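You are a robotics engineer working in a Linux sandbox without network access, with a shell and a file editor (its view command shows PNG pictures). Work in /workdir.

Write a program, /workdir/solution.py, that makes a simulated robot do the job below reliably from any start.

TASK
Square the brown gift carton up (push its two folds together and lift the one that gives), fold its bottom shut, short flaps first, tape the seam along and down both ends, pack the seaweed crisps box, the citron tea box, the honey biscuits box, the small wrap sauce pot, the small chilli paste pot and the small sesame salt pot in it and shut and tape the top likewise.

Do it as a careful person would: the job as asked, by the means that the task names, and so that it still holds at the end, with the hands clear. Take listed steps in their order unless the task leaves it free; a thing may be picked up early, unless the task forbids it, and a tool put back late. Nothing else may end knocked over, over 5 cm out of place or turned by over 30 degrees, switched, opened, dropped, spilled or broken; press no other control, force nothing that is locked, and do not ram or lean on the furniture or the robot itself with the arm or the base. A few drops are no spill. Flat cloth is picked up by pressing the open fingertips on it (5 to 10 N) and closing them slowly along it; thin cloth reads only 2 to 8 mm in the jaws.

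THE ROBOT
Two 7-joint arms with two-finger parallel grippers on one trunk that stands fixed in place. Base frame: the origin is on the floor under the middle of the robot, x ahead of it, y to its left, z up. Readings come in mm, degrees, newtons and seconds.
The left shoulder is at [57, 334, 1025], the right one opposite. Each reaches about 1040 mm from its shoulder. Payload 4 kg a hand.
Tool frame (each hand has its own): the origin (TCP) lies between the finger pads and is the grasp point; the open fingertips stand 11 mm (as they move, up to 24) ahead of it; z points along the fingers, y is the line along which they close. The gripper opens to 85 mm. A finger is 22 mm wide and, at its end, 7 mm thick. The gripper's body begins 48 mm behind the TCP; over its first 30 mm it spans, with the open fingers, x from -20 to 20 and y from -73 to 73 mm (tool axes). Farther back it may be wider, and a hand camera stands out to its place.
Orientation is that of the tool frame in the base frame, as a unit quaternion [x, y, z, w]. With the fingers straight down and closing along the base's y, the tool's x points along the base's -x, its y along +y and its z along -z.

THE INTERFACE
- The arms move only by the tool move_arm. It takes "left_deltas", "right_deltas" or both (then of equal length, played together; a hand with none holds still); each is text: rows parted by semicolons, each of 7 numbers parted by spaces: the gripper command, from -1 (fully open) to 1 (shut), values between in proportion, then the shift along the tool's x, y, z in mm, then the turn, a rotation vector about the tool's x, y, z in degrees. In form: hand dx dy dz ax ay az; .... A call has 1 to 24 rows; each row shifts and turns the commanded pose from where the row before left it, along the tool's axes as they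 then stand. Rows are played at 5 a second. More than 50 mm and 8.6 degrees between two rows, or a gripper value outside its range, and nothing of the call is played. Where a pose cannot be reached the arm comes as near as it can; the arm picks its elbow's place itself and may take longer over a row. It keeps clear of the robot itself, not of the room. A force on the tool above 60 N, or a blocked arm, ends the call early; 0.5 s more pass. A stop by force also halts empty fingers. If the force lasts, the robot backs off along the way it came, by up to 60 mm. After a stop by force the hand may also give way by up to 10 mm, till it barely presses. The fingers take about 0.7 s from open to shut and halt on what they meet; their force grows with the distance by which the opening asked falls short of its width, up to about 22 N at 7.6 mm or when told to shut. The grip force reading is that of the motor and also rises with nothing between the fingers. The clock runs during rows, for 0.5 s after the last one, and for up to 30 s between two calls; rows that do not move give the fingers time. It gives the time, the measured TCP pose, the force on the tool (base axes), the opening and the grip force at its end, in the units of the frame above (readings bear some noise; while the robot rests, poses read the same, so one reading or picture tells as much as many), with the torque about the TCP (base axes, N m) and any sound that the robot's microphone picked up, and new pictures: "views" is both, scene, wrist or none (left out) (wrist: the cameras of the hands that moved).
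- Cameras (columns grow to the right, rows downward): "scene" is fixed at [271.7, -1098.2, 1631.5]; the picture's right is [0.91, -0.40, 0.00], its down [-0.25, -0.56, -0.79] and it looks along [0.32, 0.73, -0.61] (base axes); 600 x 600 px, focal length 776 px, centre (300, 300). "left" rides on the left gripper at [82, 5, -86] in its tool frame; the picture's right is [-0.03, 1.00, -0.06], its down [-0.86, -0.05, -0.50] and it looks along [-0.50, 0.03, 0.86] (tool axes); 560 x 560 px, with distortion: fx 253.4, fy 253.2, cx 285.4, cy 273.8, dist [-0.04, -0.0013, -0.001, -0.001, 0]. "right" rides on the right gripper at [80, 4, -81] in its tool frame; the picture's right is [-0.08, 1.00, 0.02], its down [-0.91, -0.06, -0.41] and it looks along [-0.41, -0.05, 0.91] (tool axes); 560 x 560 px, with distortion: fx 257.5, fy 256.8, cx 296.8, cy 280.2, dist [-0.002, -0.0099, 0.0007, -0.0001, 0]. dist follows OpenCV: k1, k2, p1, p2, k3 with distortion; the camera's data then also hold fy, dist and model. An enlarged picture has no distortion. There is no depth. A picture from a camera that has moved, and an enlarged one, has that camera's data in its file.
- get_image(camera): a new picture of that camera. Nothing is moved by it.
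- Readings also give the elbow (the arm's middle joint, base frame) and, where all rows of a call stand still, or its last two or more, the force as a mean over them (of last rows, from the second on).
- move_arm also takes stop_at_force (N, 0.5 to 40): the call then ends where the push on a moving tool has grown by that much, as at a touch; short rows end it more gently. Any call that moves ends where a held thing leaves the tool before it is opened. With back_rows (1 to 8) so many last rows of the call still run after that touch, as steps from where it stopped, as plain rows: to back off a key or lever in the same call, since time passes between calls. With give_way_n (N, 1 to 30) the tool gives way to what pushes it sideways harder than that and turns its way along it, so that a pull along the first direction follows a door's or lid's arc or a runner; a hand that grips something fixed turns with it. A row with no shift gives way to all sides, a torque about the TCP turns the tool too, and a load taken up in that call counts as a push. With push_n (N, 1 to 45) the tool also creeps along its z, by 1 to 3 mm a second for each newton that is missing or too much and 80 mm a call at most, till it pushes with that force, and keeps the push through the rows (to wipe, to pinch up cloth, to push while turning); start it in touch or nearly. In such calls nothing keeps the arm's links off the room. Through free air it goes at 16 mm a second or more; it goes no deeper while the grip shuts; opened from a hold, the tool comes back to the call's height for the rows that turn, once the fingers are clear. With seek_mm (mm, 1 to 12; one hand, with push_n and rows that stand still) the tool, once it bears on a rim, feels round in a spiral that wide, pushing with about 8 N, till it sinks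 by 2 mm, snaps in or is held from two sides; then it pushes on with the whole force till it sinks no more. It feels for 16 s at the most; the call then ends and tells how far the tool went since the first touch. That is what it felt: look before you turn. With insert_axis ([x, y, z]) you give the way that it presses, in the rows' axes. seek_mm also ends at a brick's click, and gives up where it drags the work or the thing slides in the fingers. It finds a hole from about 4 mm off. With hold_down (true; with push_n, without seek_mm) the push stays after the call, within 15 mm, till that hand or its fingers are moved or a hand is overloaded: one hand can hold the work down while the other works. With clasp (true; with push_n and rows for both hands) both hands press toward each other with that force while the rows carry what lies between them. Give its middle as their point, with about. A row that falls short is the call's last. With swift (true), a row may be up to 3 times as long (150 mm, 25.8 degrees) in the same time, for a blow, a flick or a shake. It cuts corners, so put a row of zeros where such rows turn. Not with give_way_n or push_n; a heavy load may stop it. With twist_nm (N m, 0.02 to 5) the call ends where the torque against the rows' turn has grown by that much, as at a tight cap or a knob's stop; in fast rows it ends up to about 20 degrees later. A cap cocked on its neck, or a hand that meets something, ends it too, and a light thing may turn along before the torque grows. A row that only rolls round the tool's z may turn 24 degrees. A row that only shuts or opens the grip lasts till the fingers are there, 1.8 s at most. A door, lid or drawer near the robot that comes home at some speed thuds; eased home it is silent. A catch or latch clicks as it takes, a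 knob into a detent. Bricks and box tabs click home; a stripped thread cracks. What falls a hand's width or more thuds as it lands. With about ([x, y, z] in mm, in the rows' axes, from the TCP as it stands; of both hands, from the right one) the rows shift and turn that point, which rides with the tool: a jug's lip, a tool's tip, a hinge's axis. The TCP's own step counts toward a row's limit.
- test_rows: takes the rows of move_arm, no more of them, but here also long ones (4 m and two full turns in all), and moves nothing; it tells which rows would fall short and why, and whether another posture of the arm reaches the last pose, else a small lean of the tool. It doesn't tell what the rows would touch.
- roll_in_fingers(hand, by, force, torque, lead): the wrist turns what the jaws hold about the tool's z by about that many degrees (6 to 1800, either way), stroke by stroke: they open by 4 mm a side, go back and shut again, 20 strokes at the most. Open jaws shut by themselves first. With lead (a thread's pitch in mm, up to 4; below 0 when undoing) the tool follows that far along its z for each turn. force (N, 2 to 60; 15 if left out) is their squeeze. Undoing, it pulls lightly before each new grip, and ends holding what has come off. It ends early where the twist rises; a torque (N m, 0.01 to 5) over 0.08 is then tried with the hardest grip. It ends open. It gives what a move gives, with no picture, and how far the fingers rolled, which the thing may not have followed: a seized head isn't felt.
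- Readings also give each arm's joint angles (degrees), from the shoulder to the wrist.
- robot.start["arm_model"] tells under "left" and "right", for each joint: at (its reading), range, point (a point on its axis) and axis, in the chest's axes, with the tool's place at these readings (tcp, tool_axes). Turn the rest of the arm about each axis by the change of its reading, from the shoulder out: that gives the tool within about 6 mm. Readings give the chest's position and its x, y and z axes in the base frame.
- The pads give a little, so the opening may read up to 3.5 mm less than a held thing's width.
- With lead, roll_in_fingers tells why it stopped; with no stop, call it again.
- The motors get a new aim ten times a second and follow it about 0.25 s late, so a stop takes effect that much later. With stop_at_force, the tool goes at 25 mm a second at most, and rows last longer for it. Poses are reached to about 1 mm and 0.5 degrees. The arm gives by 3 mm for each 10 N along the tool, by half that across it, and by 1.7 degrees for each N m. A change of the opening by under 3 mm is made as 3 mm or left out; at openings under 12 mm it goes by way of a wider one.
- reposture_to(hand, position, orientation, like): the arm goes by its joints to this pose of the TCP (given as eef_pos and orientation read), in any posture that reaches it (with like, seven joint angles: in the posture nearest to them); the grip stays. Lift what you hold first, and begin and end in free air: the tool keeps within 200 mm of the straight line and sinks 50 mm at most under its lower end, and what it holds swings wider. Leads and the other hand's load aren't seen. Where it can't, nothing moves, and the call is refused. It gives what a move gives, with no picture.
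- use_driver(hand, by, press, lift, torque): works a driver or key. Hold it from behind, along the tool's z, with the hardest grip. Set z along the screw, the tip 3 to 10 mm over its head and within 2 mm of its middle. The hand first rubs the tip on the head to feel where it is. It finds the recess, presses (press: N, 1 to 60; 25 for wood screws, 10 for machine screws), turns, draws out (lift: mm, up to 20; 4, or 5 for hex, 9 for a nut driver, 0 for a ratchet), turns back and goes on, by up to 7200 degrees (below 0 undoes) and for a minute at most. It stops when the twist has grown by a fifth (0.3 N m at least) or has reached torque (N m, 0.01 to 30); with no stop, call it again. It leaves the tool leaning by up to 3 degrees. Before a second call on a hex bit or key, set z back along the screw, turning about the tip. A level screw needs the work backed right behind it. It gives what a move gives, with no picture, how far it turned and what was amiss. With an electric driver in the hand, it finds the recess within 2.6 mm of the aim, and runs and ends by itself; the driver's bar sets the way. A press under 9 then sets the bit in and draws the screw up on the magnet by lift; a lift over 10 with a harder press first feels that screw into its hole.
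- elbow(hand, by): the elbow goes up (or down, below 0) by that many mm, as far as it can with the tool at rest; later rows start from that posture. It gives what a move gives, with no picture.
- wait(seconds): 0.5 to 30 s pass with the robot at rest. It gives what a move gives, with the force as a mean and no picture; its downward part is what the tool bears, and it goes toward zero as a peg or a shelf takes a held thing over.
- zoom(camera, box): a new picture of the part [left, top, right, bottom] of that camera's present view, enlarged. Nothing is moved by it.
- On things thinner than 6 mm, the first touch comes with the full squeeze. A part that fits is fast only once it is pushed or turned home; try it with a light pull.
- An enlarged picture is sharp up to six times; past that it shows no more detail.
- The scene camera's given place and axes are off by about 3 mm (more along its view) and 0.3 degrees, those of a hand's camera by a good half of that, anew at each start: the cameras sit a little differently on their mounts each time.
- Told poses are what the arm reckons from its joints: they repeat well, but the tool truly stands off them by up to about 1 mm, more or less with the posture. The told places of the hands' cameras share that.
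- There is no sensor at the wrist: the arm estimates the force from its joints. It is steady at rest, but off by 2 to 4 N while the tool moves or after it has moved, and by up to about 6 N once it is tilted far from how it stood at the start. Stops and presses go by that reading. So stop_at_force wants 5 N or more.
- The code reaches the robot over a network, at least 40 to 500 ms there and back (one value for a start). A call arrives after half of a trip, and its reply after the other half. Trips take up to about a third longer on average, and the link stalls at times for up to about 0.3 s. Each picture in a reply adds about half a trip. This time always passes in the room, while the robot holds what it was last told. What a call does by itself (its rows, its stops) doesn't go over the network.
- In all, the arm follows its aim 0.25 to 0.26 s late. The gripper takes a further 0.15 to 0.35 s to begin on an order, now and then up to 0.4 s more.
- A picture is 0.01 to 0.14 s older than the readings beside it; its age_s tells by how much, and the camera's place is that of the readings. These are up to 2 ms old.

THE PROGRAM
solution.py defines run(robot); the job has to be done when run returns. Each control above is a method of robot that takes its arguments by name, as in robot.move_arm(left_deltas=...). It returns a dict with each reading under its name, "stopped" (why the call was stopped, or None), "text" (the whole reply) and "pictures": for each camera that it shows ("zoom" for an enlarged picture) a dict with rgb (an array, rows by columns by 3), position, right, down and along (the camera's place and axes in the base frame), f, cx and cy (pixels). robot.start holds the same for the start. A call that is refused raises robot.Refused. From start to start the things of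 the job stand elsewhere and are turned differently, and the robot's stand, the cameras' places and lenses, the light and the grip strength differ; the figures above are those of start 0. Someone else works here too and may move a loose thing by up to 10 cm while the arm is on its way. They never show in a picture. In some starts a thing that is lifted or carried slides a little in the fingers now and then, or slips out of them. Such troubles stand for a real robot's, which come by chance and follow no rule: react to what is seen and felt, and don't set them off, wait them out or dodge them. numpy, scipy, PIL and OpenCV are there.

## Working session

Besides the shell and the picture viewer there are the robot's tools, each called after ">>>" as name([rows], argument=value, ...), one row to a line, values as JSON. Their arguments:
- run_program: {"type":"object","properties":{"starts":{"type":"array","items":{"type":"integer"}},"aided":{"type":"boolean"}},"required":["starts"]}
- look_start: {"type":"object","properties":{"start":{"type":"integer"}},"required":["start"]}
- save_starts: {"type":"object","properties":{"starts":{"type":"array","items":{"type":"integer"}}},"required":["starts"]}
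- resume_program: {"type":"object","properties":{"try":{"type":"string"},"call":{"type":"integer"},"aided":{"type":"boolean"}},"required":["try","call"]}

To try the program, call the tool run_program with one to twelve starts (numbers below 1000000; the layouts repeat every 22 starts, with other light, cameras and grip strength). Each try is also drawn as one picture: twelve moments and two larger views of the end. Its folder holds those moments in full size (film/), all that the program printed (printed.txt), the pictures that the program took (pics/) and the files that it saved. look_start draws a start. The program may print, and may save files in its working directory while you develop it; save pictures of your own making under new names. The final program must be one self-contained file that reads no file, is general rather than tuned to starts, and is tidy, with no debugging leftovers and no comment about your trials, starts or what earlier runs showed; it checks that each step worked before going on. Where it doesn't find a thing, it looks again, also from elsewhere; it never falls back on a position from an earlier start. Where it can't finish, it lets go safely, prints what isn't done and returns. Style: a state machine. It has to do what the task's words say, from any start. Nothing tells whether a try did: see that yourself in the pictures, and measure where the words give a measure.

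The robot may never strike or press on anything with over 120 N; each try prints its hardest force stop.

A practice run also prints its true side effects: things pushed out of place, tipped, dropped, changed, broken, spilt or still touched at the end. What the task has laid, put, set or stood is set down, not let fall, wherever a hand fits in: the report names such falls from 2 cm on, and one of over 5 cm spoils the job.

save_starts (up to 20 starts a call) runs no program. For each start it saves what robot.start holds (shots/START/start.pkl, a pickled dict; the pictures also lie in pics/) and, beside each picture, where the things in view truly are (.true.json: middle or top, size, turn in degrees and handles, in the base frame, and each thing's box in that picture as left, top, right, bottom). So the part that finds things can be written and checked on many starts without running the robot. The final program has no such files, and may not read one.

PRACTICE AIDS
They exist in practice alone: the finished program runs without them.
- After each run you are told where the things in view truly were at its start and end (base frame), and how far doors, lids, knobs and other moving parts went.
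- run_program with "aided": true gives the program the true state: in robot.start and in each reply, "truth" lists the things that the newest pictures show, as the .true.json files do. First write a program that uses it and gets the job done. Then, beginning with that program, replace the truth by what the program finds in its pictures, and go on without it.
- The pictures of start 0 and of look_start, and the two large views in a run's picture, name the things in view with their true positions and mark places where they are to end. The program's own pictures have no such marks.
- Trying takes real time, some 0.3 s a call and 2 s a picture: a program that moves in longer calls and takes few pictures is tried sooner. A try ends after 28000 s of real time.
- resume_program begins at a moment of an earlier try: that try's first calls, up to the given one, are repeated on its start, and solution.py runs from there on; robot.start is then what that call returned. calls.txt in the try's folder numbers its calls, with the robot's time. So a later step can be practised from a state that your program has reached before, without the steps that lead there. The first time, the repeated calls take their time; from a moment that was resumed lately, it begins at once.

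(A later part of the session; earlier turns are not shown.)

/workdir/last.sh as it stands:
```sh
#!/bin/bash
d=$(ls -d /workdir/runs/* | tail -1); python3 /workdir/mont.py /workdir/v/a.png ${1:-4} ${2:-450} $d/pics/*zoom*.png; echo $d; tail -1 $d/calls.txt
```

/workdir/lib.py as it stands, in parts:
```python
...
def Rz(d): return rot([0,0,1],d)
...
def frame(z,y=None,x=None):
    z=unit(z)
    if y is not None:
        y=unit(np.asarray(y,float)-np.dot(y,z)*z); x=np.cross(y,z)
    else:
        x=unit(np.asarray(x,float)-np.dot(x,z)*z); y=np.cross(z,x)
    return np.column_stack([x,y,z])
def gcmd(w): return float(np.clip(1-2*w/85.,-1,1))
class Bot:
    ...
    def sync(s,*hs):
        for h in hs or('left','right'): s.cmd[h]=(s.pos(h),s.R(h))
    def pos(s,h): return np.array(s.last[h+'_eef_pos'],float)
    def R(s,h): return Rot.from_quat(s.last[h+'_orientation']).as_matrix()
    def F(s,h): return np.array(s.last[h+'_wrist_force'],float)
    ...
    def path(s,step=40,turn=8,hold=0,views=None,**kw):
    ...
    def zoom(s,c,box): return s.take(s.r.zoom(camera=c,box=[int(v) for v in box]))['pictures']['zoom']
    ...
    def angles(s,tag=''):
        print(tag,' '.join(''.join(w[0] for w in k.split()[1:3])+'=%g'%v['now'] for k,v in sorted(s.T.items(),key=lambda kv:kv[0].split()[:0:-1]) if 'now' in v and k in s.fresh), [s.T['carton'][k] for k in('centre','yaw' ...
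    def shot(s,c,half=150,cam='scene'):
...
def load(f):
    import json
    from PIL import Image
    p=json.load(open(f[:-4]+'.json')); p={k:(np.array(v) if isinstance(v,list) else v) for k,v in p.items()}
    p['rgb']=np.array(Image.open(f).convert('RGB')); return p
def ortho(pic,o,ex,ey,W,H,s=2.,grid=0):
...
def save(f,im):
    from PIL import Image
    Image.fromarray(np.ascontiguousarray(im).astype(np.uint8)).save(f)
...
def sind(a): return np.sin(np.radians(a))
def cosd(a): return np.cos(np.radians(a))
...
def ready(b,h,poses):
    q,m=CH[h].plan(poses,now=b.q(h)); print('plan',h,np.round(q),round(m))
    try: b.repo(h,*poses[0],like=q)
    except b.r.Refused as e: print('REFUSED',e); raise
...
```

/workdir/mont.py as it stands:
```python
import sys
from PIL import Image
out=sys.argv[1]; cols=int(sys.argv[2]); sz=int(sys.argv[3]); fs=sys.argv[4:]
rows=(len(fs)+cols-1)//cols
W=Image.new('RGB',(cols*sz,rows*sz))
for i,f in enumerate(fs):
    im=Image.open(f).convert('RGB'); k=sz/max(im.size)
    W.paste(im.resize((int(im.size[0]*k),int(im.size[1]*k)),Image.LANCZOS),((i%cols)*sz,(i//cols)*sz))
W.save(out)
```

>>> resume_program(try="020_start5", call=130, aided=true)

```text
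start 5: the program ran to its end; ended at 483 s after 28 calls; force stops 0; side effects: gift gun is still touched; picture: runs/023_start5/film.png
truly, at the start (base frame, mm): brown gift carton middle [667.0, -29.0, 733.0], turned -75.0 degrees; seaweed crisps box middle [733.0, 252.0, 753.0], turned -114.0 degrees; brown gift carton inside top [629.0, -39.0, 814.0], turned -75.0 degrees; citron tea box middle [689.0, 304.0, 753.0], turned -125.0 degrees; honey biscuits box middle [629.0, 355.0, 753.0], turned -125.0 degrees; small wrap sauce pot middle [563.0, 309.0, 753.0], turned 130.0 degrees; small chilli paste pot middle [667.0, 198.0, 753.0], turned 165.0 degrees; small sesame salt pot middle [613.0, 255.0, 753.0], turned 48.0 degrees; brown gift carton left bottom flap middle [581.0, -26.0, 739.0], turned to 0.0 degrees (shut 90.0, open 0.0); brown gift carton front bottom flap middle [584.0, -51.0, 733.0], turned to 0.0 degrees (shut 90.0, open 0.0); brown gift carton left wall middle [661.0, -5.0, 739.0], turned to 2.0 degrees (shut 90.0, open 0.0); brown gift carton back bottom flap middle [625.0, -206.0, 742.0], turned to 0.0 degrees (shut 90.0, open 0.0); goods tray middle [657.0, 274.0, 737.0], turned -137.0 degrees; brown gift carton right bottom flap middle [635.0, -229.0, 736.0], turned to -0.0 degrees (shut 90.0, open 0.0); brown gift carton back wall middle [708.0, -184.0, 742.0], turned to 178.0 degrees (shut 90.0, open 0.0); brown gift carton left top flap middle [741.0, 16.0, 739.0], turned to 0.0 degrees (shut 90.0, open 0.0)
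truly, at the end (base frame, mm): brown gift carton middle [595.0, -107.0, 857.0], turned -73.0 degrees; seaweed crisps box middle [733.0, 252.0, 753.0], turned -114.0 degrees; brown gift carton inside top [673.0, -83.0, 897.0], turned -73.0 degrees; citron tea box middle [689.0, 304.0, 753.0], turned -125.0 degrees; honey biscuits box middle [629.0, 355.0, 753.0], turned -125.0 degrees; small wrap sauce pot middle [563.0, 309.0, 753.0], turned 130.0 degrees; small chilli paste pot middle [667.0, 198.0, 753.0], turned 165.0 degrees; small sesame salt pot middle [613.0, 255.0, 753.0], turned 48.0 degrees; red tape gun middle [611.0, 154.0, 985.0], turned -77.0 degrees; brown gift carton left wall middle [643.0, 16.0, 857.0], turned to 87.9 degrees (shut 90.0, open 0.0); brown gift carton left bottom flap middle [653.0, -23.0, 899.0], turned to 90.0 degrees (shut 90.0, open 0.0); goods tray middle [657.0, 274.0, 737.0], turned -137.0 degrees; brown gift carton left top flap middle [643.0, 16.0, 775.0], turned to 0.0 degrees (shut 90.0, open 0.0); brown gift carton front bottom flap middle [634.0, -95.0, 903.0], turned to 90.3 degrees (shut 90.0, open 0.0); brown gift carton back bottom flap middle [714.0, -76.0, 903.0], turned to 90.3 degrees (shut 90.0, open 0.0); brown gift carton back wall middle [753.0, -64.0, 857.0], turned to 92.1 degrees (shut 90.0, open 0.0)
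truly, parts that move: brown gift carton left bottom flap turns from 90 (shut) to 0 (open) degrees: 0 at the start, 0 to 90 on the way, 90 at the end; brown gift carton front bottom flap turns from 90 (shut) to 0 (open) degrees: 0 at the start, 0 to 90.3 on the way, 90.3 at the end; brown gift carton left wall turns from 90 (shut) to 0 (open) degrees: 2 at the start, 2 to 87.9 on the way, 87.9 at the end; brown gift carton back bottom flap turns from 90 (shut) to 0 (open) degrees: 0 at the start, 0 to 90.3 on the way, 90.3 at the end; brown gift carton right bottom flap turns from 90 (shut) to 0 (open) degrees: -0 at the start, -0 to 90 on the way, 90 at the end; brown gift carton back wall turns from 90 (shut) to 0 (open) degrees: 178 at the start, 92.1 to 178 on the way, 92.1 at the end; brown gift carton left top flap turns from 90 (shut) to 0 (open) degrees: 0 at the start, 0 to 0 on the way, 0 at the end; brown gift carton front top flap turns from 90 (shut) to 0 (open) degrees: 0.6 at the start, 0.3 to 1.7 on the way, 1.7 at the end
plan right [-13.  57.  38.  55.  84. -94.  43.] 12
touch [121.5  -0.1 -54.9] d [ 3.5 -0.1  0.1] F [ 4.2  0.1 -6.1] []
up [121.3  -0.6 -45.5] d [ 3.3 -0.6 -0.5] F [ 2.7 -0.1 -6.5] []
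up [121.1  -0.8 -35.5] d [ 3.1 -0.8 -0.5] F [ 4.1  0.6 -5.2] []
up [121.4  -0.8 -25.7] d [ 3.4 -0.8 -0.7] F [ 3.5  1.8 -5.6] []
up [121.2  -0.9 -15.8] d [ 3.2 -0.9 -0.8] F [ 3.4  0.7 -6.2] []
up [121.1  -0.7  -5.7] d [ 3.1 -0.7 -0.7] F [ 2.8  0.3 -6.4] []
edge [99.8 -1.4 14.8] d [-3.2 -1.4  4.8] F [-1.6  0.8  0.6] []
top [87.6 -0.4 14.6] d [-2.4 -0.4  5.6] F [2.  0.5 5. ] []
top [49.6  1.  14.5] d [-0.4  1.   5.5] F [1.1 1.3 5. ] ['heard: rip, rip']
top [-0.3  0.8 14.6] d [-0.3  0.8  5.6] F [2.6 0.  5.9] ['heard: rip, rip']
left off bb=90.3 fb=90.3 lb=90 rb=90 ft=0.3 lt=0 bw=92.1 lw=87.9 rw=87.9 [[590.0, -46.0, 857.0], -72.0, 90]
top [-49.1   0.8  14.4] d [0.9 0.8 5.4] F [0.2 2.  6.4] ['heard: rip, rip, rip']
top [-95.2   0.4  13.2] d [4.8 0.4 4.2] F [2.8 0.8 5.3] []
 bb=90.3 fb=90.3 lb=90 rb=90 ft=0.5 lt=0 bw=92.1 lw=87.9 rw=87.9 [[590.0, -46.0, 857.0], -72.0, 90]
edge [-110.9    2.5    8.5] d [ 7.1  2.5 13.5] F [-0.   0.2 10.3] []
 bb=90.3 fb=90.3 lb=90 rb=90 lt=0 bw=92.1 lw=87.9 [[588.0, -47.0, 857.0], -72.0, 90]
down [-113.3    4.5    5.2] d [ 4.7  4.5 20.2] F [-4.5  0.1 16.2] []
down [-111.9    3.8  -11.4] d [ 5.1  3.8 18.6] F [-3.1  2.  13.8] []
down [-115.9   -1.1  -47. ] d [ 0.1 -1.1 -2. ] F [ 0.1 -0.6 -3.6] []
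 bb=90.3 fb=90.3 lb=90 lt=0 bw=92.1 lw=87.9 [[595.0, -107.0, 857.0], -73.0, 90]
```

```bash
cd /workdir; ./last.sh 3 500
```

```text
/workdir/runs/023_start5
158 483.2 s zoom
```

View /workdir/v/a.png

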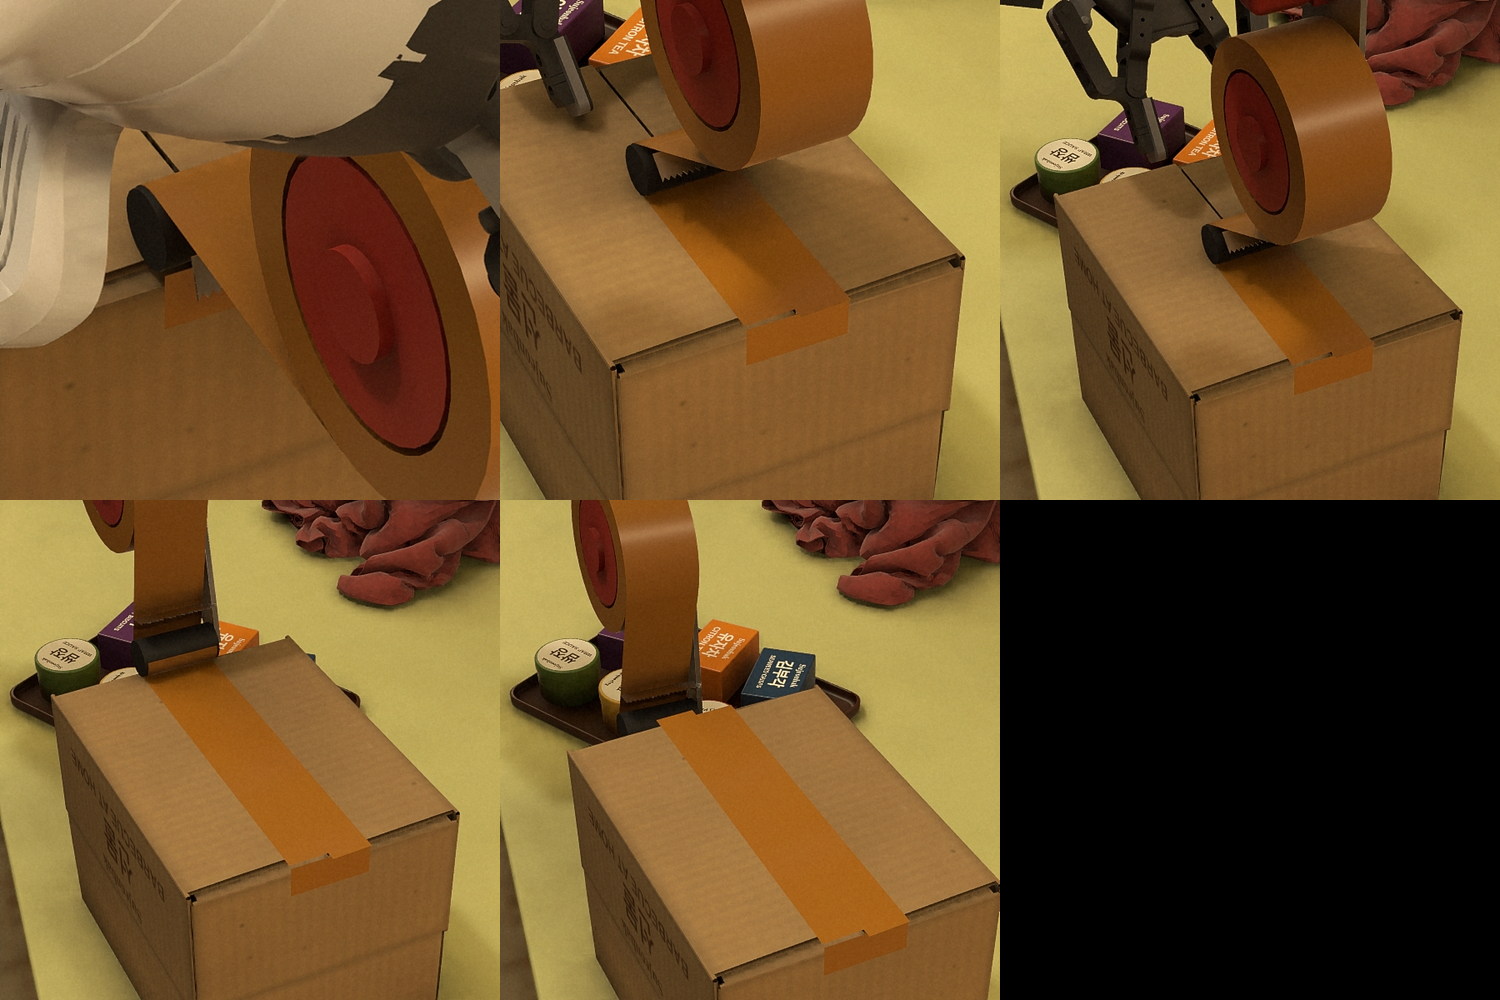

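```bash
cd /workdir; python3 - <<'E'
from lib import *
import glob
m=np.array([669,-24.5,857.]); u=Rz(-72.5)@[1,0,0]; w=np.cross(Z,u)
a=sorted(glob.glob('runs/022_start5/pics/*zoom.png'))[4]; c=sorted(glob.glob('runs/023_start5/pics/*zoom.png'))[1]
E=m+108.65*u+47*Z
save('v/b.png',np.hstack([ortho(load(f),E-30*Z,w,Z,110,100,6,10) for f in(a,c)]))
E
cat > tp.py <<'E'
from lib import *
class Tape:
    def __init__(s,robot):
        s.b=b=Bot(robot)
        s.m=m=np.array([669,-24.5,857.]); s.u=u=Rz(-72.5)@[1,0,0]; s.w=w=np.cross(Z,u)
        b.grip={'left':gcmd(50),'right':1.}; b.cmd['left']=(b.pos('left')-[1.6,-.4,9.2],b.R('left'))
        s.pt=np.array([-55,-16.5,3]); s.Rt=frame([sind(45),0,-cosd(45)],x=Z); s.roller=np.array([141.5,-50.5,0])
        s.M=np.array([u,w,Z]); s.rt=s.Rt.T@(s.roller-s.pt); s.E=m+47*Z+3*w
    def gun(s,a,h,lean,side=0):
        t=-s.u
        gx=-Z*cosd(lean)-t*sind(lean); gy=-t*cosd(lean)+Z*sind(lean); Q=np.column_stack([gx,gy,np.cross(gx,gy)])
        return s.E+a*s.u+h*Z+side*s.w+Q@(s.pt-s.roller),Q@s.Rt
    def say(s,r,tag):
        b=s.b; P=b.pos('right')+b.R('right')@s.rt; C=b.cmd['right'][0]+b.cmd['right'][1]@s.rt
        print(tag,s.M@(P-s.E),'d',s.M@(P-C),'F',s.M@b.F('right'),*[l for l in r['text'].split('\n') if 'heard' in l])
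    def mv(s,tag,*P,step=5): s.say(s.b.path(right=[s.gun(*p) for p in P],step=step,turn=3,hold=2),tag)
E
cat > solution.py <<'E'
import sys; sys.path.insert(0,'/workdir')
from tp import *
def run(robot):
    T=Tape(robot); b=T.b; gun=T.gun; mv=T.mv; E=T.E; u=T.u
    L=-70
    ready(b,'right',[gun(200,60,L),gun(120,-55,L),gun(110,12,-20),gun(0,12,0)])
    b.path(right=[gun(140,-62,L)])
    mv('touch',(118,-62,L)); b.shot(E+108*u-30*Z,70)
    for h in (-52,-42,-32,-22,-12):
        mv('up',(118,h,L)); b.shot(E+108*u-30*Z,70)
E
```

```text
(no output)
```

>>> resume_program(try="020_start5", call=130, aided=false)

```text
start 5: the program ran to its end; ended at 438 s after 14 calls; force stops 0; side effects: gift carton back bottom is still touched; gift carton front bottom is still touched; gift gun is still touched; picture: runs/024_start5/film.png
truly, at the start (base frame, mm): brown gift carton middle [667.0, -29.0, 733.0], turned -75.0 degrees; seaweed crisps box middle [733.0, 252.0, 753.0], turned -114.0 degrees; brown gift carton inside top [629.0, -39.0, 814.0], turned -75.0 degrees; citron tea box middle [689.0, 304.0, 753.0], turned -125.0 degrees; honey biscuits box middle [629.0, 355.0, 753.0], turned -125.0 degrees; small wrap sauce pot middle [563.0, 309.0, 753.0], turned 130.0 degrees; small chilli paste pot middle [667.0, 198.0, 753.0], turned 165.0 degrees; small sesame salt pot middle [613.0, 255.0, 753.0], turned 48.0 degrees; brown gift carton left bottom flap middle [581.0, -26.0, 739.0], turned to 0.0 degrees (shut 90.0, open 0.0); brown gift carton front bottom flap middle [584.0, -51.0, 733.0], turned to 0.0 degrees (shut 90.0, open 0.0); brown gift carton left wall middle [661.0, -5.0, 739.0], turned to 2.0 degrees (shut 90.0, open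 0.0); brown gift carton back bottom flap middle [625.0, -206.0, 742.0], turned to 0.0 degrees (shut 90.0, open 0.0); goods tray middle [657.0, 274.0, 737.0], turned -137.0 degrees; brown gift carton right bottom flap middle [635.0, -229.0, 736.0], turned to -0.0 degrees (shut 90.0, open 0.0); brown gift carton back wall middle [708.0, -184.0, 742.0], turned to 178.0 degrees (shut 90.0, open 0.0); brown gift carton left top flap middle [741.0, 16.0, 739.0], turned to 0.0 degrees (shut 90.0, open 0.0)
truly, at the end (base frame, mm): brown gift carton middle [590.0, -46.0, 858.0], turned -72.0 degrees; brown gift carton inside top [668.0, -21.0, 897.0], turned -72.0 degrees; citron tea box middle [689.0, 304.0, 753.0], turned -125.0 degrees; honey biscuits box middle [629.0, 355.0, 753.0], turned -125.0 degrees; small wrap sauce pot middle [563.0, 309.0, 753.0], turned 130.0 degrees; small sesame salt pot middle [613.0, 255.0, 753.0], turned 48.0 degrees; brown gift carton left bottom flap middle [647.0, 38.0, 899.0], turned to 90.0 degrees (shut 90.0, open 0.0); brown gift carton left wall middle [637.0, 78.0, 857.0], turned to 87.7 degrees (shut 90.0, open 0.0); red tape gun middle [751.0, -283.0, 891.0], turned 107.0 degrees; brown gift carton front bottom flap middle [629.0, -34.0, 903.0], turned to 90.3 degrees (shut 90.0, open 0.0); brown gift carton back bottom flap middle [709.0, -15.0, 903.0], turned to 90.3 degrees (shut 90.0, open 0.0); brown gift carton back wall middle [748.0, -2.0, 858.0], turned to 92.3 degrees (shut 90.0, open 0.0); brown gift carton right bottom flap middle [690.0, -87.0, 899.0], turned to 90.0 degrees (shut 90.0, open 0.0); brown gift carton left top flap middle [637.0, 77.0, 775.0], turned to 0.0 degrees (shut 90.0, open 0.0); brown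 gift carton front top flap middle [590.0, -46.0, 771.0], turned to 0.6 degrees (shut 90.0, open 0.0); brown gift carton right wall middle [701.0, -126.0, 858.0], turned to 87.7 degrees (shut 90.0, open 0.0)
truly, parts that move: brown gift carton left bottom flap turns from 90 (shut) to 0 (open) degrees: 0 at the start, 0 to 90 on the way, 90 at the end; brown gift carton front bottom flap turns from 90 (shut) to 0 (open) degrees: 0 at the start, 0 to 90.3 on the way, 90.3 at the end; brown gift carton left wall turns from 90 (shut) to 0 (open) degrees: 2 at the start, 2 to 87.8 on the way, 87.7 at the end; brown gift carton back bottom flap turns from 90 (shut) to 0 (open) degrees: 0 at the start, 0 to 90.3 on the way, 90.3 at the end; brown gift carton right bottom flap turns from 90 (shut) to 0 (open) degrees: -0 at the start, -0 to 90 on the way, 90 at the end; brown gift carton back wall turns from 90 (shut) to 0 (open) degrees: 178 at the start, 92.2 to 178 on the way, 92.3 at the end; brown gift carton left top flap turns from 90 (shut) to 0 (open) degrees: 0 at the start, 0 to 0 on the way, 0 at the end; brown gift carton front top flap turns from 90 (shut) to 0 (open) degrees: 0.6 at the start, 0.6 to 0.6 on the way, 0.6 at the end
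plan right [-27.  65.   9.  48.  96. -89.  38.] 21
touch [121.8  -0.9 -61.8] d [ 3.8 -0.9  0.2] F [ 5.1  0.7 -5.3]
up [121.8  -0.8 -53.5] d [ 3.8 -0.8 -1.5] F [ 4.2 -0.1 -6.2]
up [121.7  -0.8 -43.2] d [ 3.7 -0.8 -1.2] F [ 5.5  0.5 -5. ] heard: rip
up [122.   -0.5 -33. ] d [ 4.  -0.5 -1. ] F [ 4.7  1.5 -5.7] heard: rip
up [121.6  -0.8 -23.3] d [ 3.6 -0.8 -1.3] F [ 5.4  1.5 -5.9]
up [121.6  -0.8 -13. ] d [ 3.6 -0.8 -1. ] F [ 4.7  2.  -5.9] heard: rip
```

```bash
cd /workdir; ./last.sh 3 400
```

```text
/workdir/runs/024_start5
144 437.8 s zoom
```

View /workdir/v/a.png

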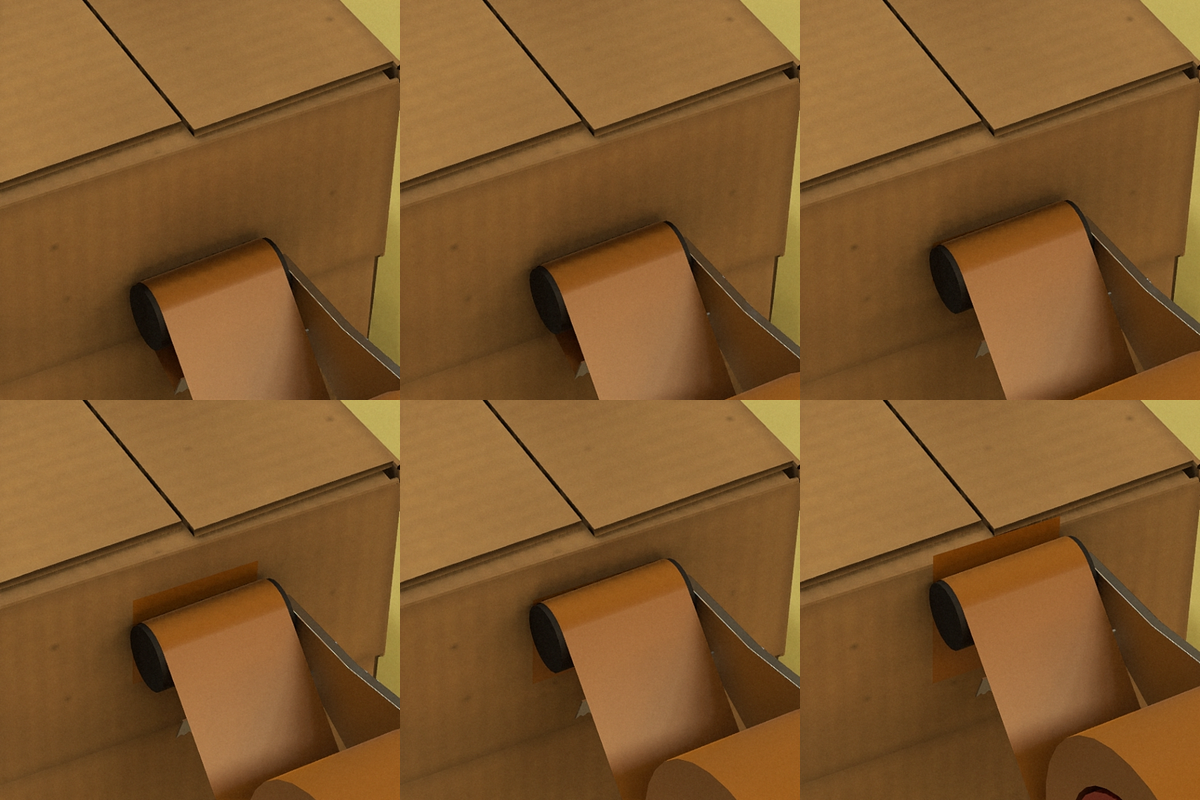

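View /workdir/v/b.png

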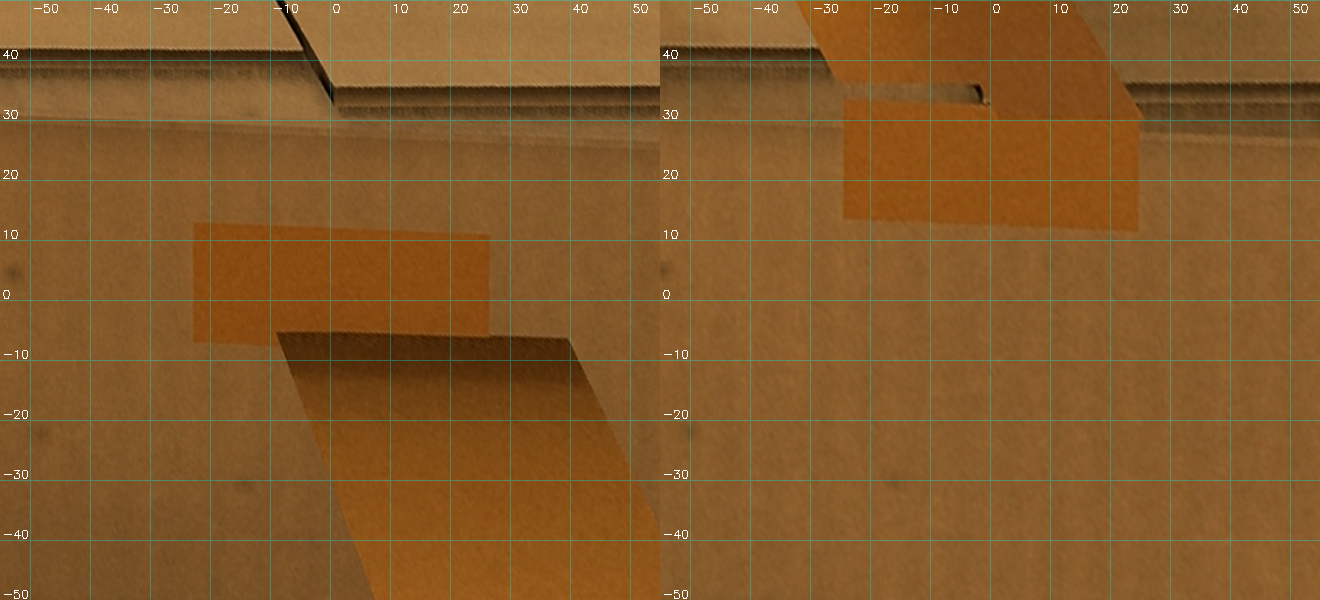

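```bash
cd /workdir; cat > solution.py <<'E'
import sys; sys.path.insert(0,'/workdir')
from tp import *
def run(robot):
    T=Tape(robot); b=T.b; gun=T.gun; mv=T.mv; E=T.E; u=T.u
    L=-15
    b.by('left',-8*Z)
    ready(b,'right',[gun(200,60,L),gun(120,-55,L),gun(120,-55,-70),gun(110,12,-20),gun(0,12,0)])
    b.path(right=[gun(140,-30,L)])
    mv('near',(125,-30,L))
    for a in (120,117,114,111,108,105): mv(a,(a,-30,L),step=.5)
    b.shot(E+108*u-30*Z,70)
    for L,a in ((-25,108),(-35,111),(-45,113),(-55,115)): mv(L,(a,-30,L))
    b.shot(E+108*u-30*Z,70)
    mv('off',(127,-30,L),(127,-12,L),(123,-12,L))
    for a in (121,120,119,118,117,116): mv(a,(a,-12,L),step=.3)
    b.shot(E+108*u-30*Z,70)
E
```

```text
(no output)
```

>>> resume_program(try="020_start5", call=130, aided=true)

```text
start 5: the program ran to its end; ended at 474 s after 24 calls; force stops 0; side effects: gift carton back bottom is still touched; gift carton front bottom is still touched; gift gun is still touched; picture: runs/025_start5/film.png
truly, at the start (base frame, mm): brown gift carton middle [667.0, -29.0, 733.0], turned -75.0 degrees; seaweed crisps box middle [733.0, 252.0, 753.0], turned -114.0 degrees; brown gift carton inside top [629.0, -39.0, 814.0], turned -75.0 degrees; citron tea box middle [689.0, 304.0, 753.0], turned -125.0 degrees; honey biscuits box middle [629.0, 355.0, 753.0], turned -125.0 degrees; small wrap sauce pot middle [563.0, 309.0, 753.0], turned 130.0 degrees; small chilli paste pot middle [667.0, 198.0, 753.0], turned 165.0 degrees; small sesame salt pot middle [613.0, 255.0, 753.0], turned 48.0 degrees; brown gift carton left bottom flap middle [581.0, -26.0, 739.0], turned to 0.0 degrees (shut 90.0, open 0.0); brown gift carton front bottom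 flap middle [584.0, -51.0, 733.0], turned to 0.0 degrees (shut 90.0, open 0.0); brown gift carton left wall middle [661.0, -5.0, 739.0], turned to 2.0 degrees (shut 90.0, open 0.0); brown gift carton back bottom flap middle [625.0, -206.0, 742.0], turned to 0.0 degrees (shut 90.0, open 0.0); goods tray middle [657.0, 274.0, 737.0], turned -137.0 degrees; brown gift carton right bottom flap middle [635.0, -229.0, 736.0], turned to -0.0 degrees (shut 90.0, open 0.0); brown gift carton back wall middle [708.0, -184.0, 742.0], turned to 178.0 degrees (shut 90.0, open 0.0); brown gift carton left top flap middle [741.0, 16.0, 739.0], turned to 0.0 degrees (shut 90.0, open 0.0)
truly, at the end (base frame, mm): brown gift carton middle [592.0, -45.0, 857.0], turned -72.0 degrees; brown gift carton inside top [670.0, -21.0, 897.0], turned -72.0 degrees; citron tea box middle [689.0, 304.0, 753.0], turned -125.0 degrees; honey biscuits box middle [629.0, 355.0, 753.0], turned -125.0 degrees; small wrap sauce pot middle [563.0, 309.0, 753.0], turned 130.0 degrees; small sesame salt pot middle [613.0, 255.0, 753.0], turned 48.0 degrees; brown gift carton left bottom flap middle [650.0, 39.0, 899.0], turned to 90.0 degrees (shut 90.0, open 0.0); brown gift carton left wall middle [639.0, 78.0, 857.0], turned to 87.6 degrees (shut 90.0, open 0.0); brown gift carton front bottom flap middle [631.0, -33.0, 903.0], turned to 90.3 degrees (shut 90.0, open 0.0); red tape gun middle [750.0, -277.0, 928.0], turned 107.0 degrees; brown gift carton back bottom flap middle [711.0, -14.0, 903.0], turned to 90.3 degrees (shut 90.0, open 0.0); brown gift carton back wall middle [750.0, -2.0, 857.0], turned to 92.4 degrees (shut 90.0, open 0.0); brown gift carton right bottom flap middle [693.0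, -86.0, 899.0], turned to 90.0 degrees (shut 90.0, open 0.0); brown gift carton left top flap middle [639.0, 78.0, 775.0], turned to 0.0 degrees (shut 90.0, open 0.0); brown gift carton front top flap middle [592.0, -46.0, 771.0], turned to -1.0 degrees (shut 90.0, open 0.0); brown gift carton right wall middle [704.0, -125.0, 857.0], turned to 87.6 degrees (shut 90.0, open 0.0)
truly, parts that move: brown gift carton left bottom flap turns from 90 (shut) to 0 (open) degrees: 0 at the start, 0 to 90 on the way, 90 at the end; brown gift carton front bottom flap turns from 90 (shut) to 0 (open) degrees: 0 at the start, 0 to 90.3 on the way, 90.3 at the end; brown gift carton left wall turns from 90 (shut) to 0 (open) degrees: 2 at the start, 2 to 87.8 on the way, 87.6 at the end; brown gift carton back bottom flap turns from 90 (shut) to 0 (open) degrees: 0 at the start, 0 to 90.3 on the way, 90.3 at the end; brown gift carton right bottom flap turns from 90 (shut) to 0 (open) degrees: -0 at the start, -0 to 90 on the way, 90 at the end; brown gift carton back wall turns from 90 (shut) to 0 (open) degrees: 178 at the start, 92.2 to 178 on the way, 92.4 at the end; brown gift carton left top flap turns from 90 (shut) to 0 (open) degrees: 0 at the start, 0 to 0 on the way, 0 at the end; brown gift carton front top flap turns from 90 (shut) to 0 (open) degrees: 0.6 at the start, -1 to 0.6 on the way, -1 at the end
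plan right [ 10.  30.  36.  70. 120. -62.  48.] 24
near [125.4  -0.3 -30.5] d [ 0.4 -0.3 -0.5] F [ 1.9  1.6 -4.1]
120 [120.7  -0.2 -30.5] d [ 0.7 -0.2 -0.5] F [ 2.4  0.8 -3.8]
117 [120.1  -0.8 -30.5] d [ 3.1 -0.8 -0.5] F [ 4.2  1.9 -3.8]
114 [119.5  -0.1 -31.1] d [ 5.5 -0.1 -1.1] F [ 5.1  1.4 -4.1]
111 [119.5  -0.5 -32.2] d [ 8.5 -0.5 -2.2] F [ 5.5  1.4 -5. ] heard: rip
108 [119.3  -0.5 -33.2] d [11.3 -0.5 -3.2] F [ 6.6  1.4 -4.9]
105 [119.    0.2 -33.2] d [14.   0.2 -3.2] F [ 9.5  1.8 -3.4]
-25 [118.7   0.  -33.9] d [10.7  0.  -3.9] F [ 4.8  1.5 -5.8]
-35 [119.1  -0.5 -33.4] d [ 8.1 -0.5 -3.4] F [ 4.3  1.1 -5. ]
-45 [119.9  -0.  -34.6] d [ 6.9 -0.  -4.6] F [ 3.4  0.5 -5. ]
-55 [120.4  -0.  -34.8] d [ 5.4 -0.  -4.8] F [ 4.3  1.1 -4.5] heard: rip
off [123.1  -0.7 -12.9] d [ 0.1 -0.7 -0.9] F [ 0.2  2.4 -5.8]
121 [120.7  -0.4 -12.9] d [-0.3 -0.4 -0.9] F [ 1.2  1.9 -6.2]
120 [120.5   0.3 -14.2] d [ 0.5  0.3 -2.2] F [ 2.9  1.7 -6. ]
119 [120.6   0.  -14.8] d [ 1.6  0.  -2.8] F [ 3.7  1.8 -5.8]
118 [120.4  -0.3 -14.5] d [ 2.4 -0.3 -2.5] F [ 3.9  1.7 -5.8]
117 [120.5  -0.4 -14.8] d [ 3.5 -0.4 -2.8] F [ 4.6  2.1 -6.4] heard: rip
116 [120.7   0.1 -15.1] d [ 4.7  0.1 -3.1] F [ 5.1  2.4 -6.3]
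```

```bash
cd /workdir; ./last.sh 3 400
```

```text
/workdir/runs/025_start5
154 473.7 s zoom
```

View /workdir/v/a.png

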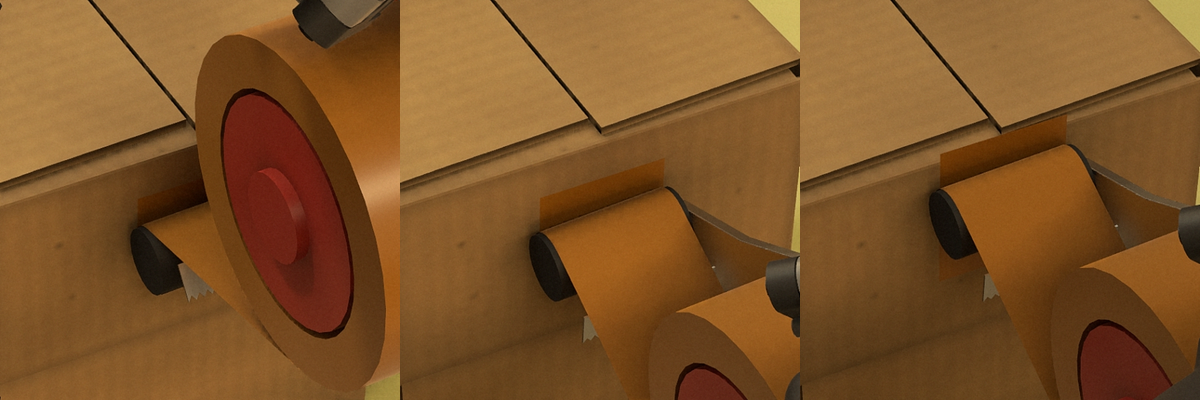

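```bash
cd /workdir
cat > solution.py <<'E'
import sys; sys.path.insert(0,'/workdir')
from tp import *
def run(robot):
    T=Tape(robot); b=T.b; gun=T.gun; mv=T.mv; E=T.E; u=T.u; b.sync()
    for L in (40,30,20,10,0,-15):
        mv(L,(-116,-45,L)); 
        if L in(30,0): b.shot(E-90*u,90)
    b.shot(E-90*u,90)
    for k in (20,50,100,150,200):
        mv(k,(-116-k/3,-45+k,0),step=8); b.shot(E-90*u+k/2*Z,90+k/2); b.angles()
E
```

```text
(no output)
```

>>> resume_program(try="023_start5", call=157, aided=true)

```text
start 5: the program ran to its end; ended at 511 s after 20 calls; force stops 0; side effects: gift gun is still touched; picture: runs/026_start5/film.png
truly, at the start (base frame, mm): brown gift carton middle [667.0, -29.0, 733.0], turned -75.0 degrees; seaweed crisps box middle [733.0, 252.0, 753.0], turned -114.0 degrees; brown gift carton inside top [629.0, -39.0, 814.0], turned -75.0 degrees; citron tea box middle [689.0, 304.0, 753.0], turned -125.0 degrees; honey biscuits box middle [629.0, 355.0, 753.0], turned -125.0 degrees; small wrap sauce pot middle [563.0, 309.0, 753.0], turned 130.0 degrees; small chilli paste pot middle [667.0, 198.0, 753.0], turned 165.0 degrees; small sesame salt pot middle [613.0, 255.0, 753.0], turned 48.0 degrees; brown gift carton left bottom flap middle [581.0, -26.0, 739.0], turned to 0.0 degrees (shut 90.0, open 0.0); brown gift carton front bottom flap middle [584.0, -51.0, 733.0], turned to 0.0 degrees (shut 90.0, open 0.0); brown gift carton left wall middle [661.0, -5.0, 739.0], turned to 2.0 degrees (shut 90.0, open 0.0); brown gift carton back bottom flap middle [625.0, -206.0, 742.0], turned to 0.0 degrees (shut 90.0, open 0.0); goods tray middle [657.0, 274.0, 737.0], turned -137.0 degrees; brown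 gift carton right bottom flap middle [635.0, -229.0, 736.0], turned to -0.0 degrees (shut 90.0, open 0.0); brown gift carton back wall middle [708.0, -184.0, 742.0], turned to 178.0 degrees (shut 90.0, open 0.0); brown gift carton left top flap middle [741.0, 16.0, 739.0], turned to 0.0 degrees (shut 90.0, open 0.0)
truly, at the end (base frame, mm): brown gift carton middle [598.0, -120.0, 857.0], turned -73.0 degrees; seaweed crisps box middle [733.0, 252.0, 753.0], turned -114.0 degrees; brown gift carton inside top [676.0, -96.0, 897.0], turned -73.0 degrees; citron tea box middle [689.0, 304.0, 753.0], turned -125.0 degrees; honey biscuits box middle [629.0, 355.0, 753.0], turned -125.0 degrees; small wrap sauce pot middle [563.0, 309.0, 753.0], turned 130.0 degrees; small chilli paste pot middle [667.0, 198.0, 753.0], turned 165.0 degrees; small sesame salt pot middle [613.0, 255.0, 753.0], turned 48.0 degrees; red tape gun middle [627.0, 101.0, 1199.0], turned -158.0 degrees; brown gift carton left bottom flap middle [656.0, -36.0, 899.0], turned to 90.0 degrees (shut 90.0, open 0.0); brown gift carton left wall middle [645.0, 4.0, 857.0], turned to 87.9 degrees (shut 90.0, open 0.0); brown gift carton front bottom flap middle [637.0, -108.0, 903.0], turned to 90.3 degrees (shut 90.0, open 0.0); brown gift carton back bottom flap middle [717.0, -89.0, 903.0], turned to 90.3 degrees (shut 90.0, open 0.0)
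truly, parts that move: brown gift carton left bottom flap turns from 90 (shut) to 0 (open) degrees: 0 at the start, 0 to 90 on the way, 90 at the end; brown gift carton front bottom flap turns from 90 (shut) to 0 (open) degrees: 0 at the start, 0 to 90.3 on the way, 90.3 at the end; brown gift carton left wall turns from 90 (shut) to 0 (open) degrees: 2 at the start, 2 to 87.9 on the way, 87.9 at the end; brown gift carton back bottom flap turns from 90 (shut) to 0 (open) degrees: 0 at the start, 0 to 90.3 on the way, 90.3 at the end; brown gift carton right bottom flap turns from 90 (shut) to 0 (open) degrees: -0 at the start, -0 to 90 on the way, 90 at the end; brown gift carton back wall turns from 90 (shut) to 0 (open) degrees: 178 at the start, 92.1 to 178 on the way, 92.2 at the end; brown gift carton left top flap turns from 90 (shut) to 0 (open) degrees: 0 at the start, 0 to 0 on the way, 0 at the end; brown gift carton front top flap turns from 90 (shut) to 0 (open) degrees: 0.6 at the start, 0.3 to 6.9 on the way, 0.7 at the end
40 [-113.6    2.   -43.8] d [2.4 2.  1.2] F [-1.   0.  -4.1]
30 [-112.7    0.9  -43.5] d [3.3 0.9 1.5] F [-2.1 -0.8 -3.5]
20 [-113.3    0.9  -43.9] d [2.7 0.9 1.1] F [-0.  -0.1 -4.1]
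10 [-114.     0.8  -43.7] d [2.  0.8 1.3] F [-0.2  1.  -6. ]
0 [-113.1    1.1  -44.2] d [2.9 1.1 0.8] F [ 1.1  0.5 -3.9]
-15 [-121.3    6.3  -25.5] d [-5.3  6.3 19.5] F [-4.4  2.  15.2]
20 [-120.4    1.5  -23.9] d [2.3 1.5 1.1] F [-1.4 -0.4 -5.3]
 bb=90.3 fb=90.3 lb=90 rb=90 lt=0 bw=92.2 lw=87.9 [[598.0, -120.0, 857.0], -73.0, 90]
50 [-130.8    1.     6.1] d [1.8 1.  1.1] F [ 0.9  0.6 -4.3]
 bb=90.3 fb=90.3 lb=90 rb=90 lt=0 bw=92.2 lw=87.9 rw=87.9 [[598.0, -120.0, 857.0], -73.0, 90]
100 [-147.9    0.8   56.1] d [1.5 0.8 1.1] F [-0.5 -0.3 -6.1] heard: snap
 bb=90.3 fb=90.3 lb=90 rb=90 lt=0 bw=92.2 lw=87.9 [[598.0, -120.0, 857.0], -73.0, 90]
150 [-165.2    0.8  106.6] d [0.8 0.8 1.6] F [ 0.1  0.8 -5.7]
 bb=90.3 fb=90.3 lb=90 rb=90 lt=0 bw=92.2 lw=87.9 [[598.0, -120.0, 857.0], -73.0, 90]
200 [-182.3    0.2  156.3] d [0.4 0.2 1.3] F [ 1.9  0.9 -4.4]
 bb=90.3 fb=90.3 lb=90 lw=87.9 [[598.0, -120.0, 857.0], -73.0, 90]
```

```bash
cd /workdir; ./last.sh 4 400
```

```text
/workdir/runs/026_start5
177 510.9 s zoom
```

View /workdir/v/a.png

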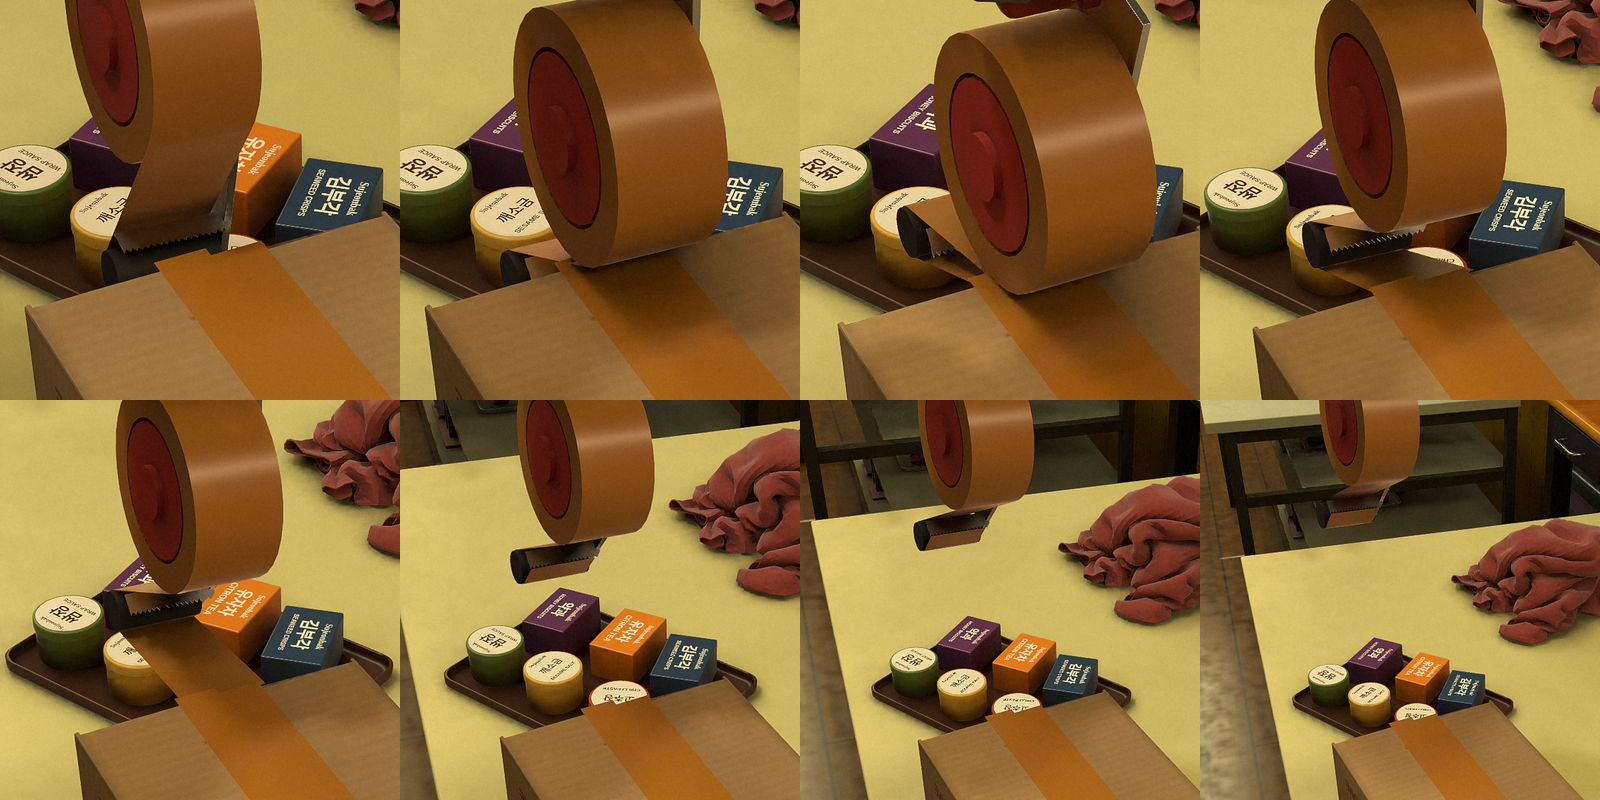

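```bash
cd /workdir
cat > top.py <<'E'
from lib import *
import json,sys
def truth(n):
    T={}
    for c in('scene','left','right'):
        d=json.load(open(f'shots/{n}/pics/000_{c}.true.json'))
        for t in (d if isinstance(d,list) else d.get('things',d)): T[t['name'].replace('brown gift ','')]=t
    return T
if __name__=='__main__':
  ims=[]
  for n in range(22):
    T=truth(n); zt=T['carton']['foot_top_z'][0]
    p=load(f'shots/{n}/pics/000_scene.png'); c=T['carton']['centre']; o=[740,c[1]-80,zt]
    im=ortho(p,o,[0,-1,0],[1,0,0],1100,760,.4)
    def px(P): return (int((o[1]-P[1]+550)*.4),int((o[0]-P[0]+380)*.4))
    for s in(334,-334): cv2.circle(im,px([57,s]),int(730*.4),(0,255,255),1)
    cv2.putText(im,f'{n} y{c[1]:.0f}',(5,20),0,.6,(255,255,255),2); ims.append(im)
  ims+=[ims[0]*0]*2
  save('v/a.png',np.vstack([np.hstack(ims[i:i+4]) for i in range(0,24,4)]))
E
python3 top.py
```

```text
Traceback (most recent call last):
  File "/workdir/top.py", line 12, in <module>
    T=truth(n); zt=T['carton']['foot_top_z'][0]
                   ~^^^^^^^^^^
KeyError: 'carton'
```

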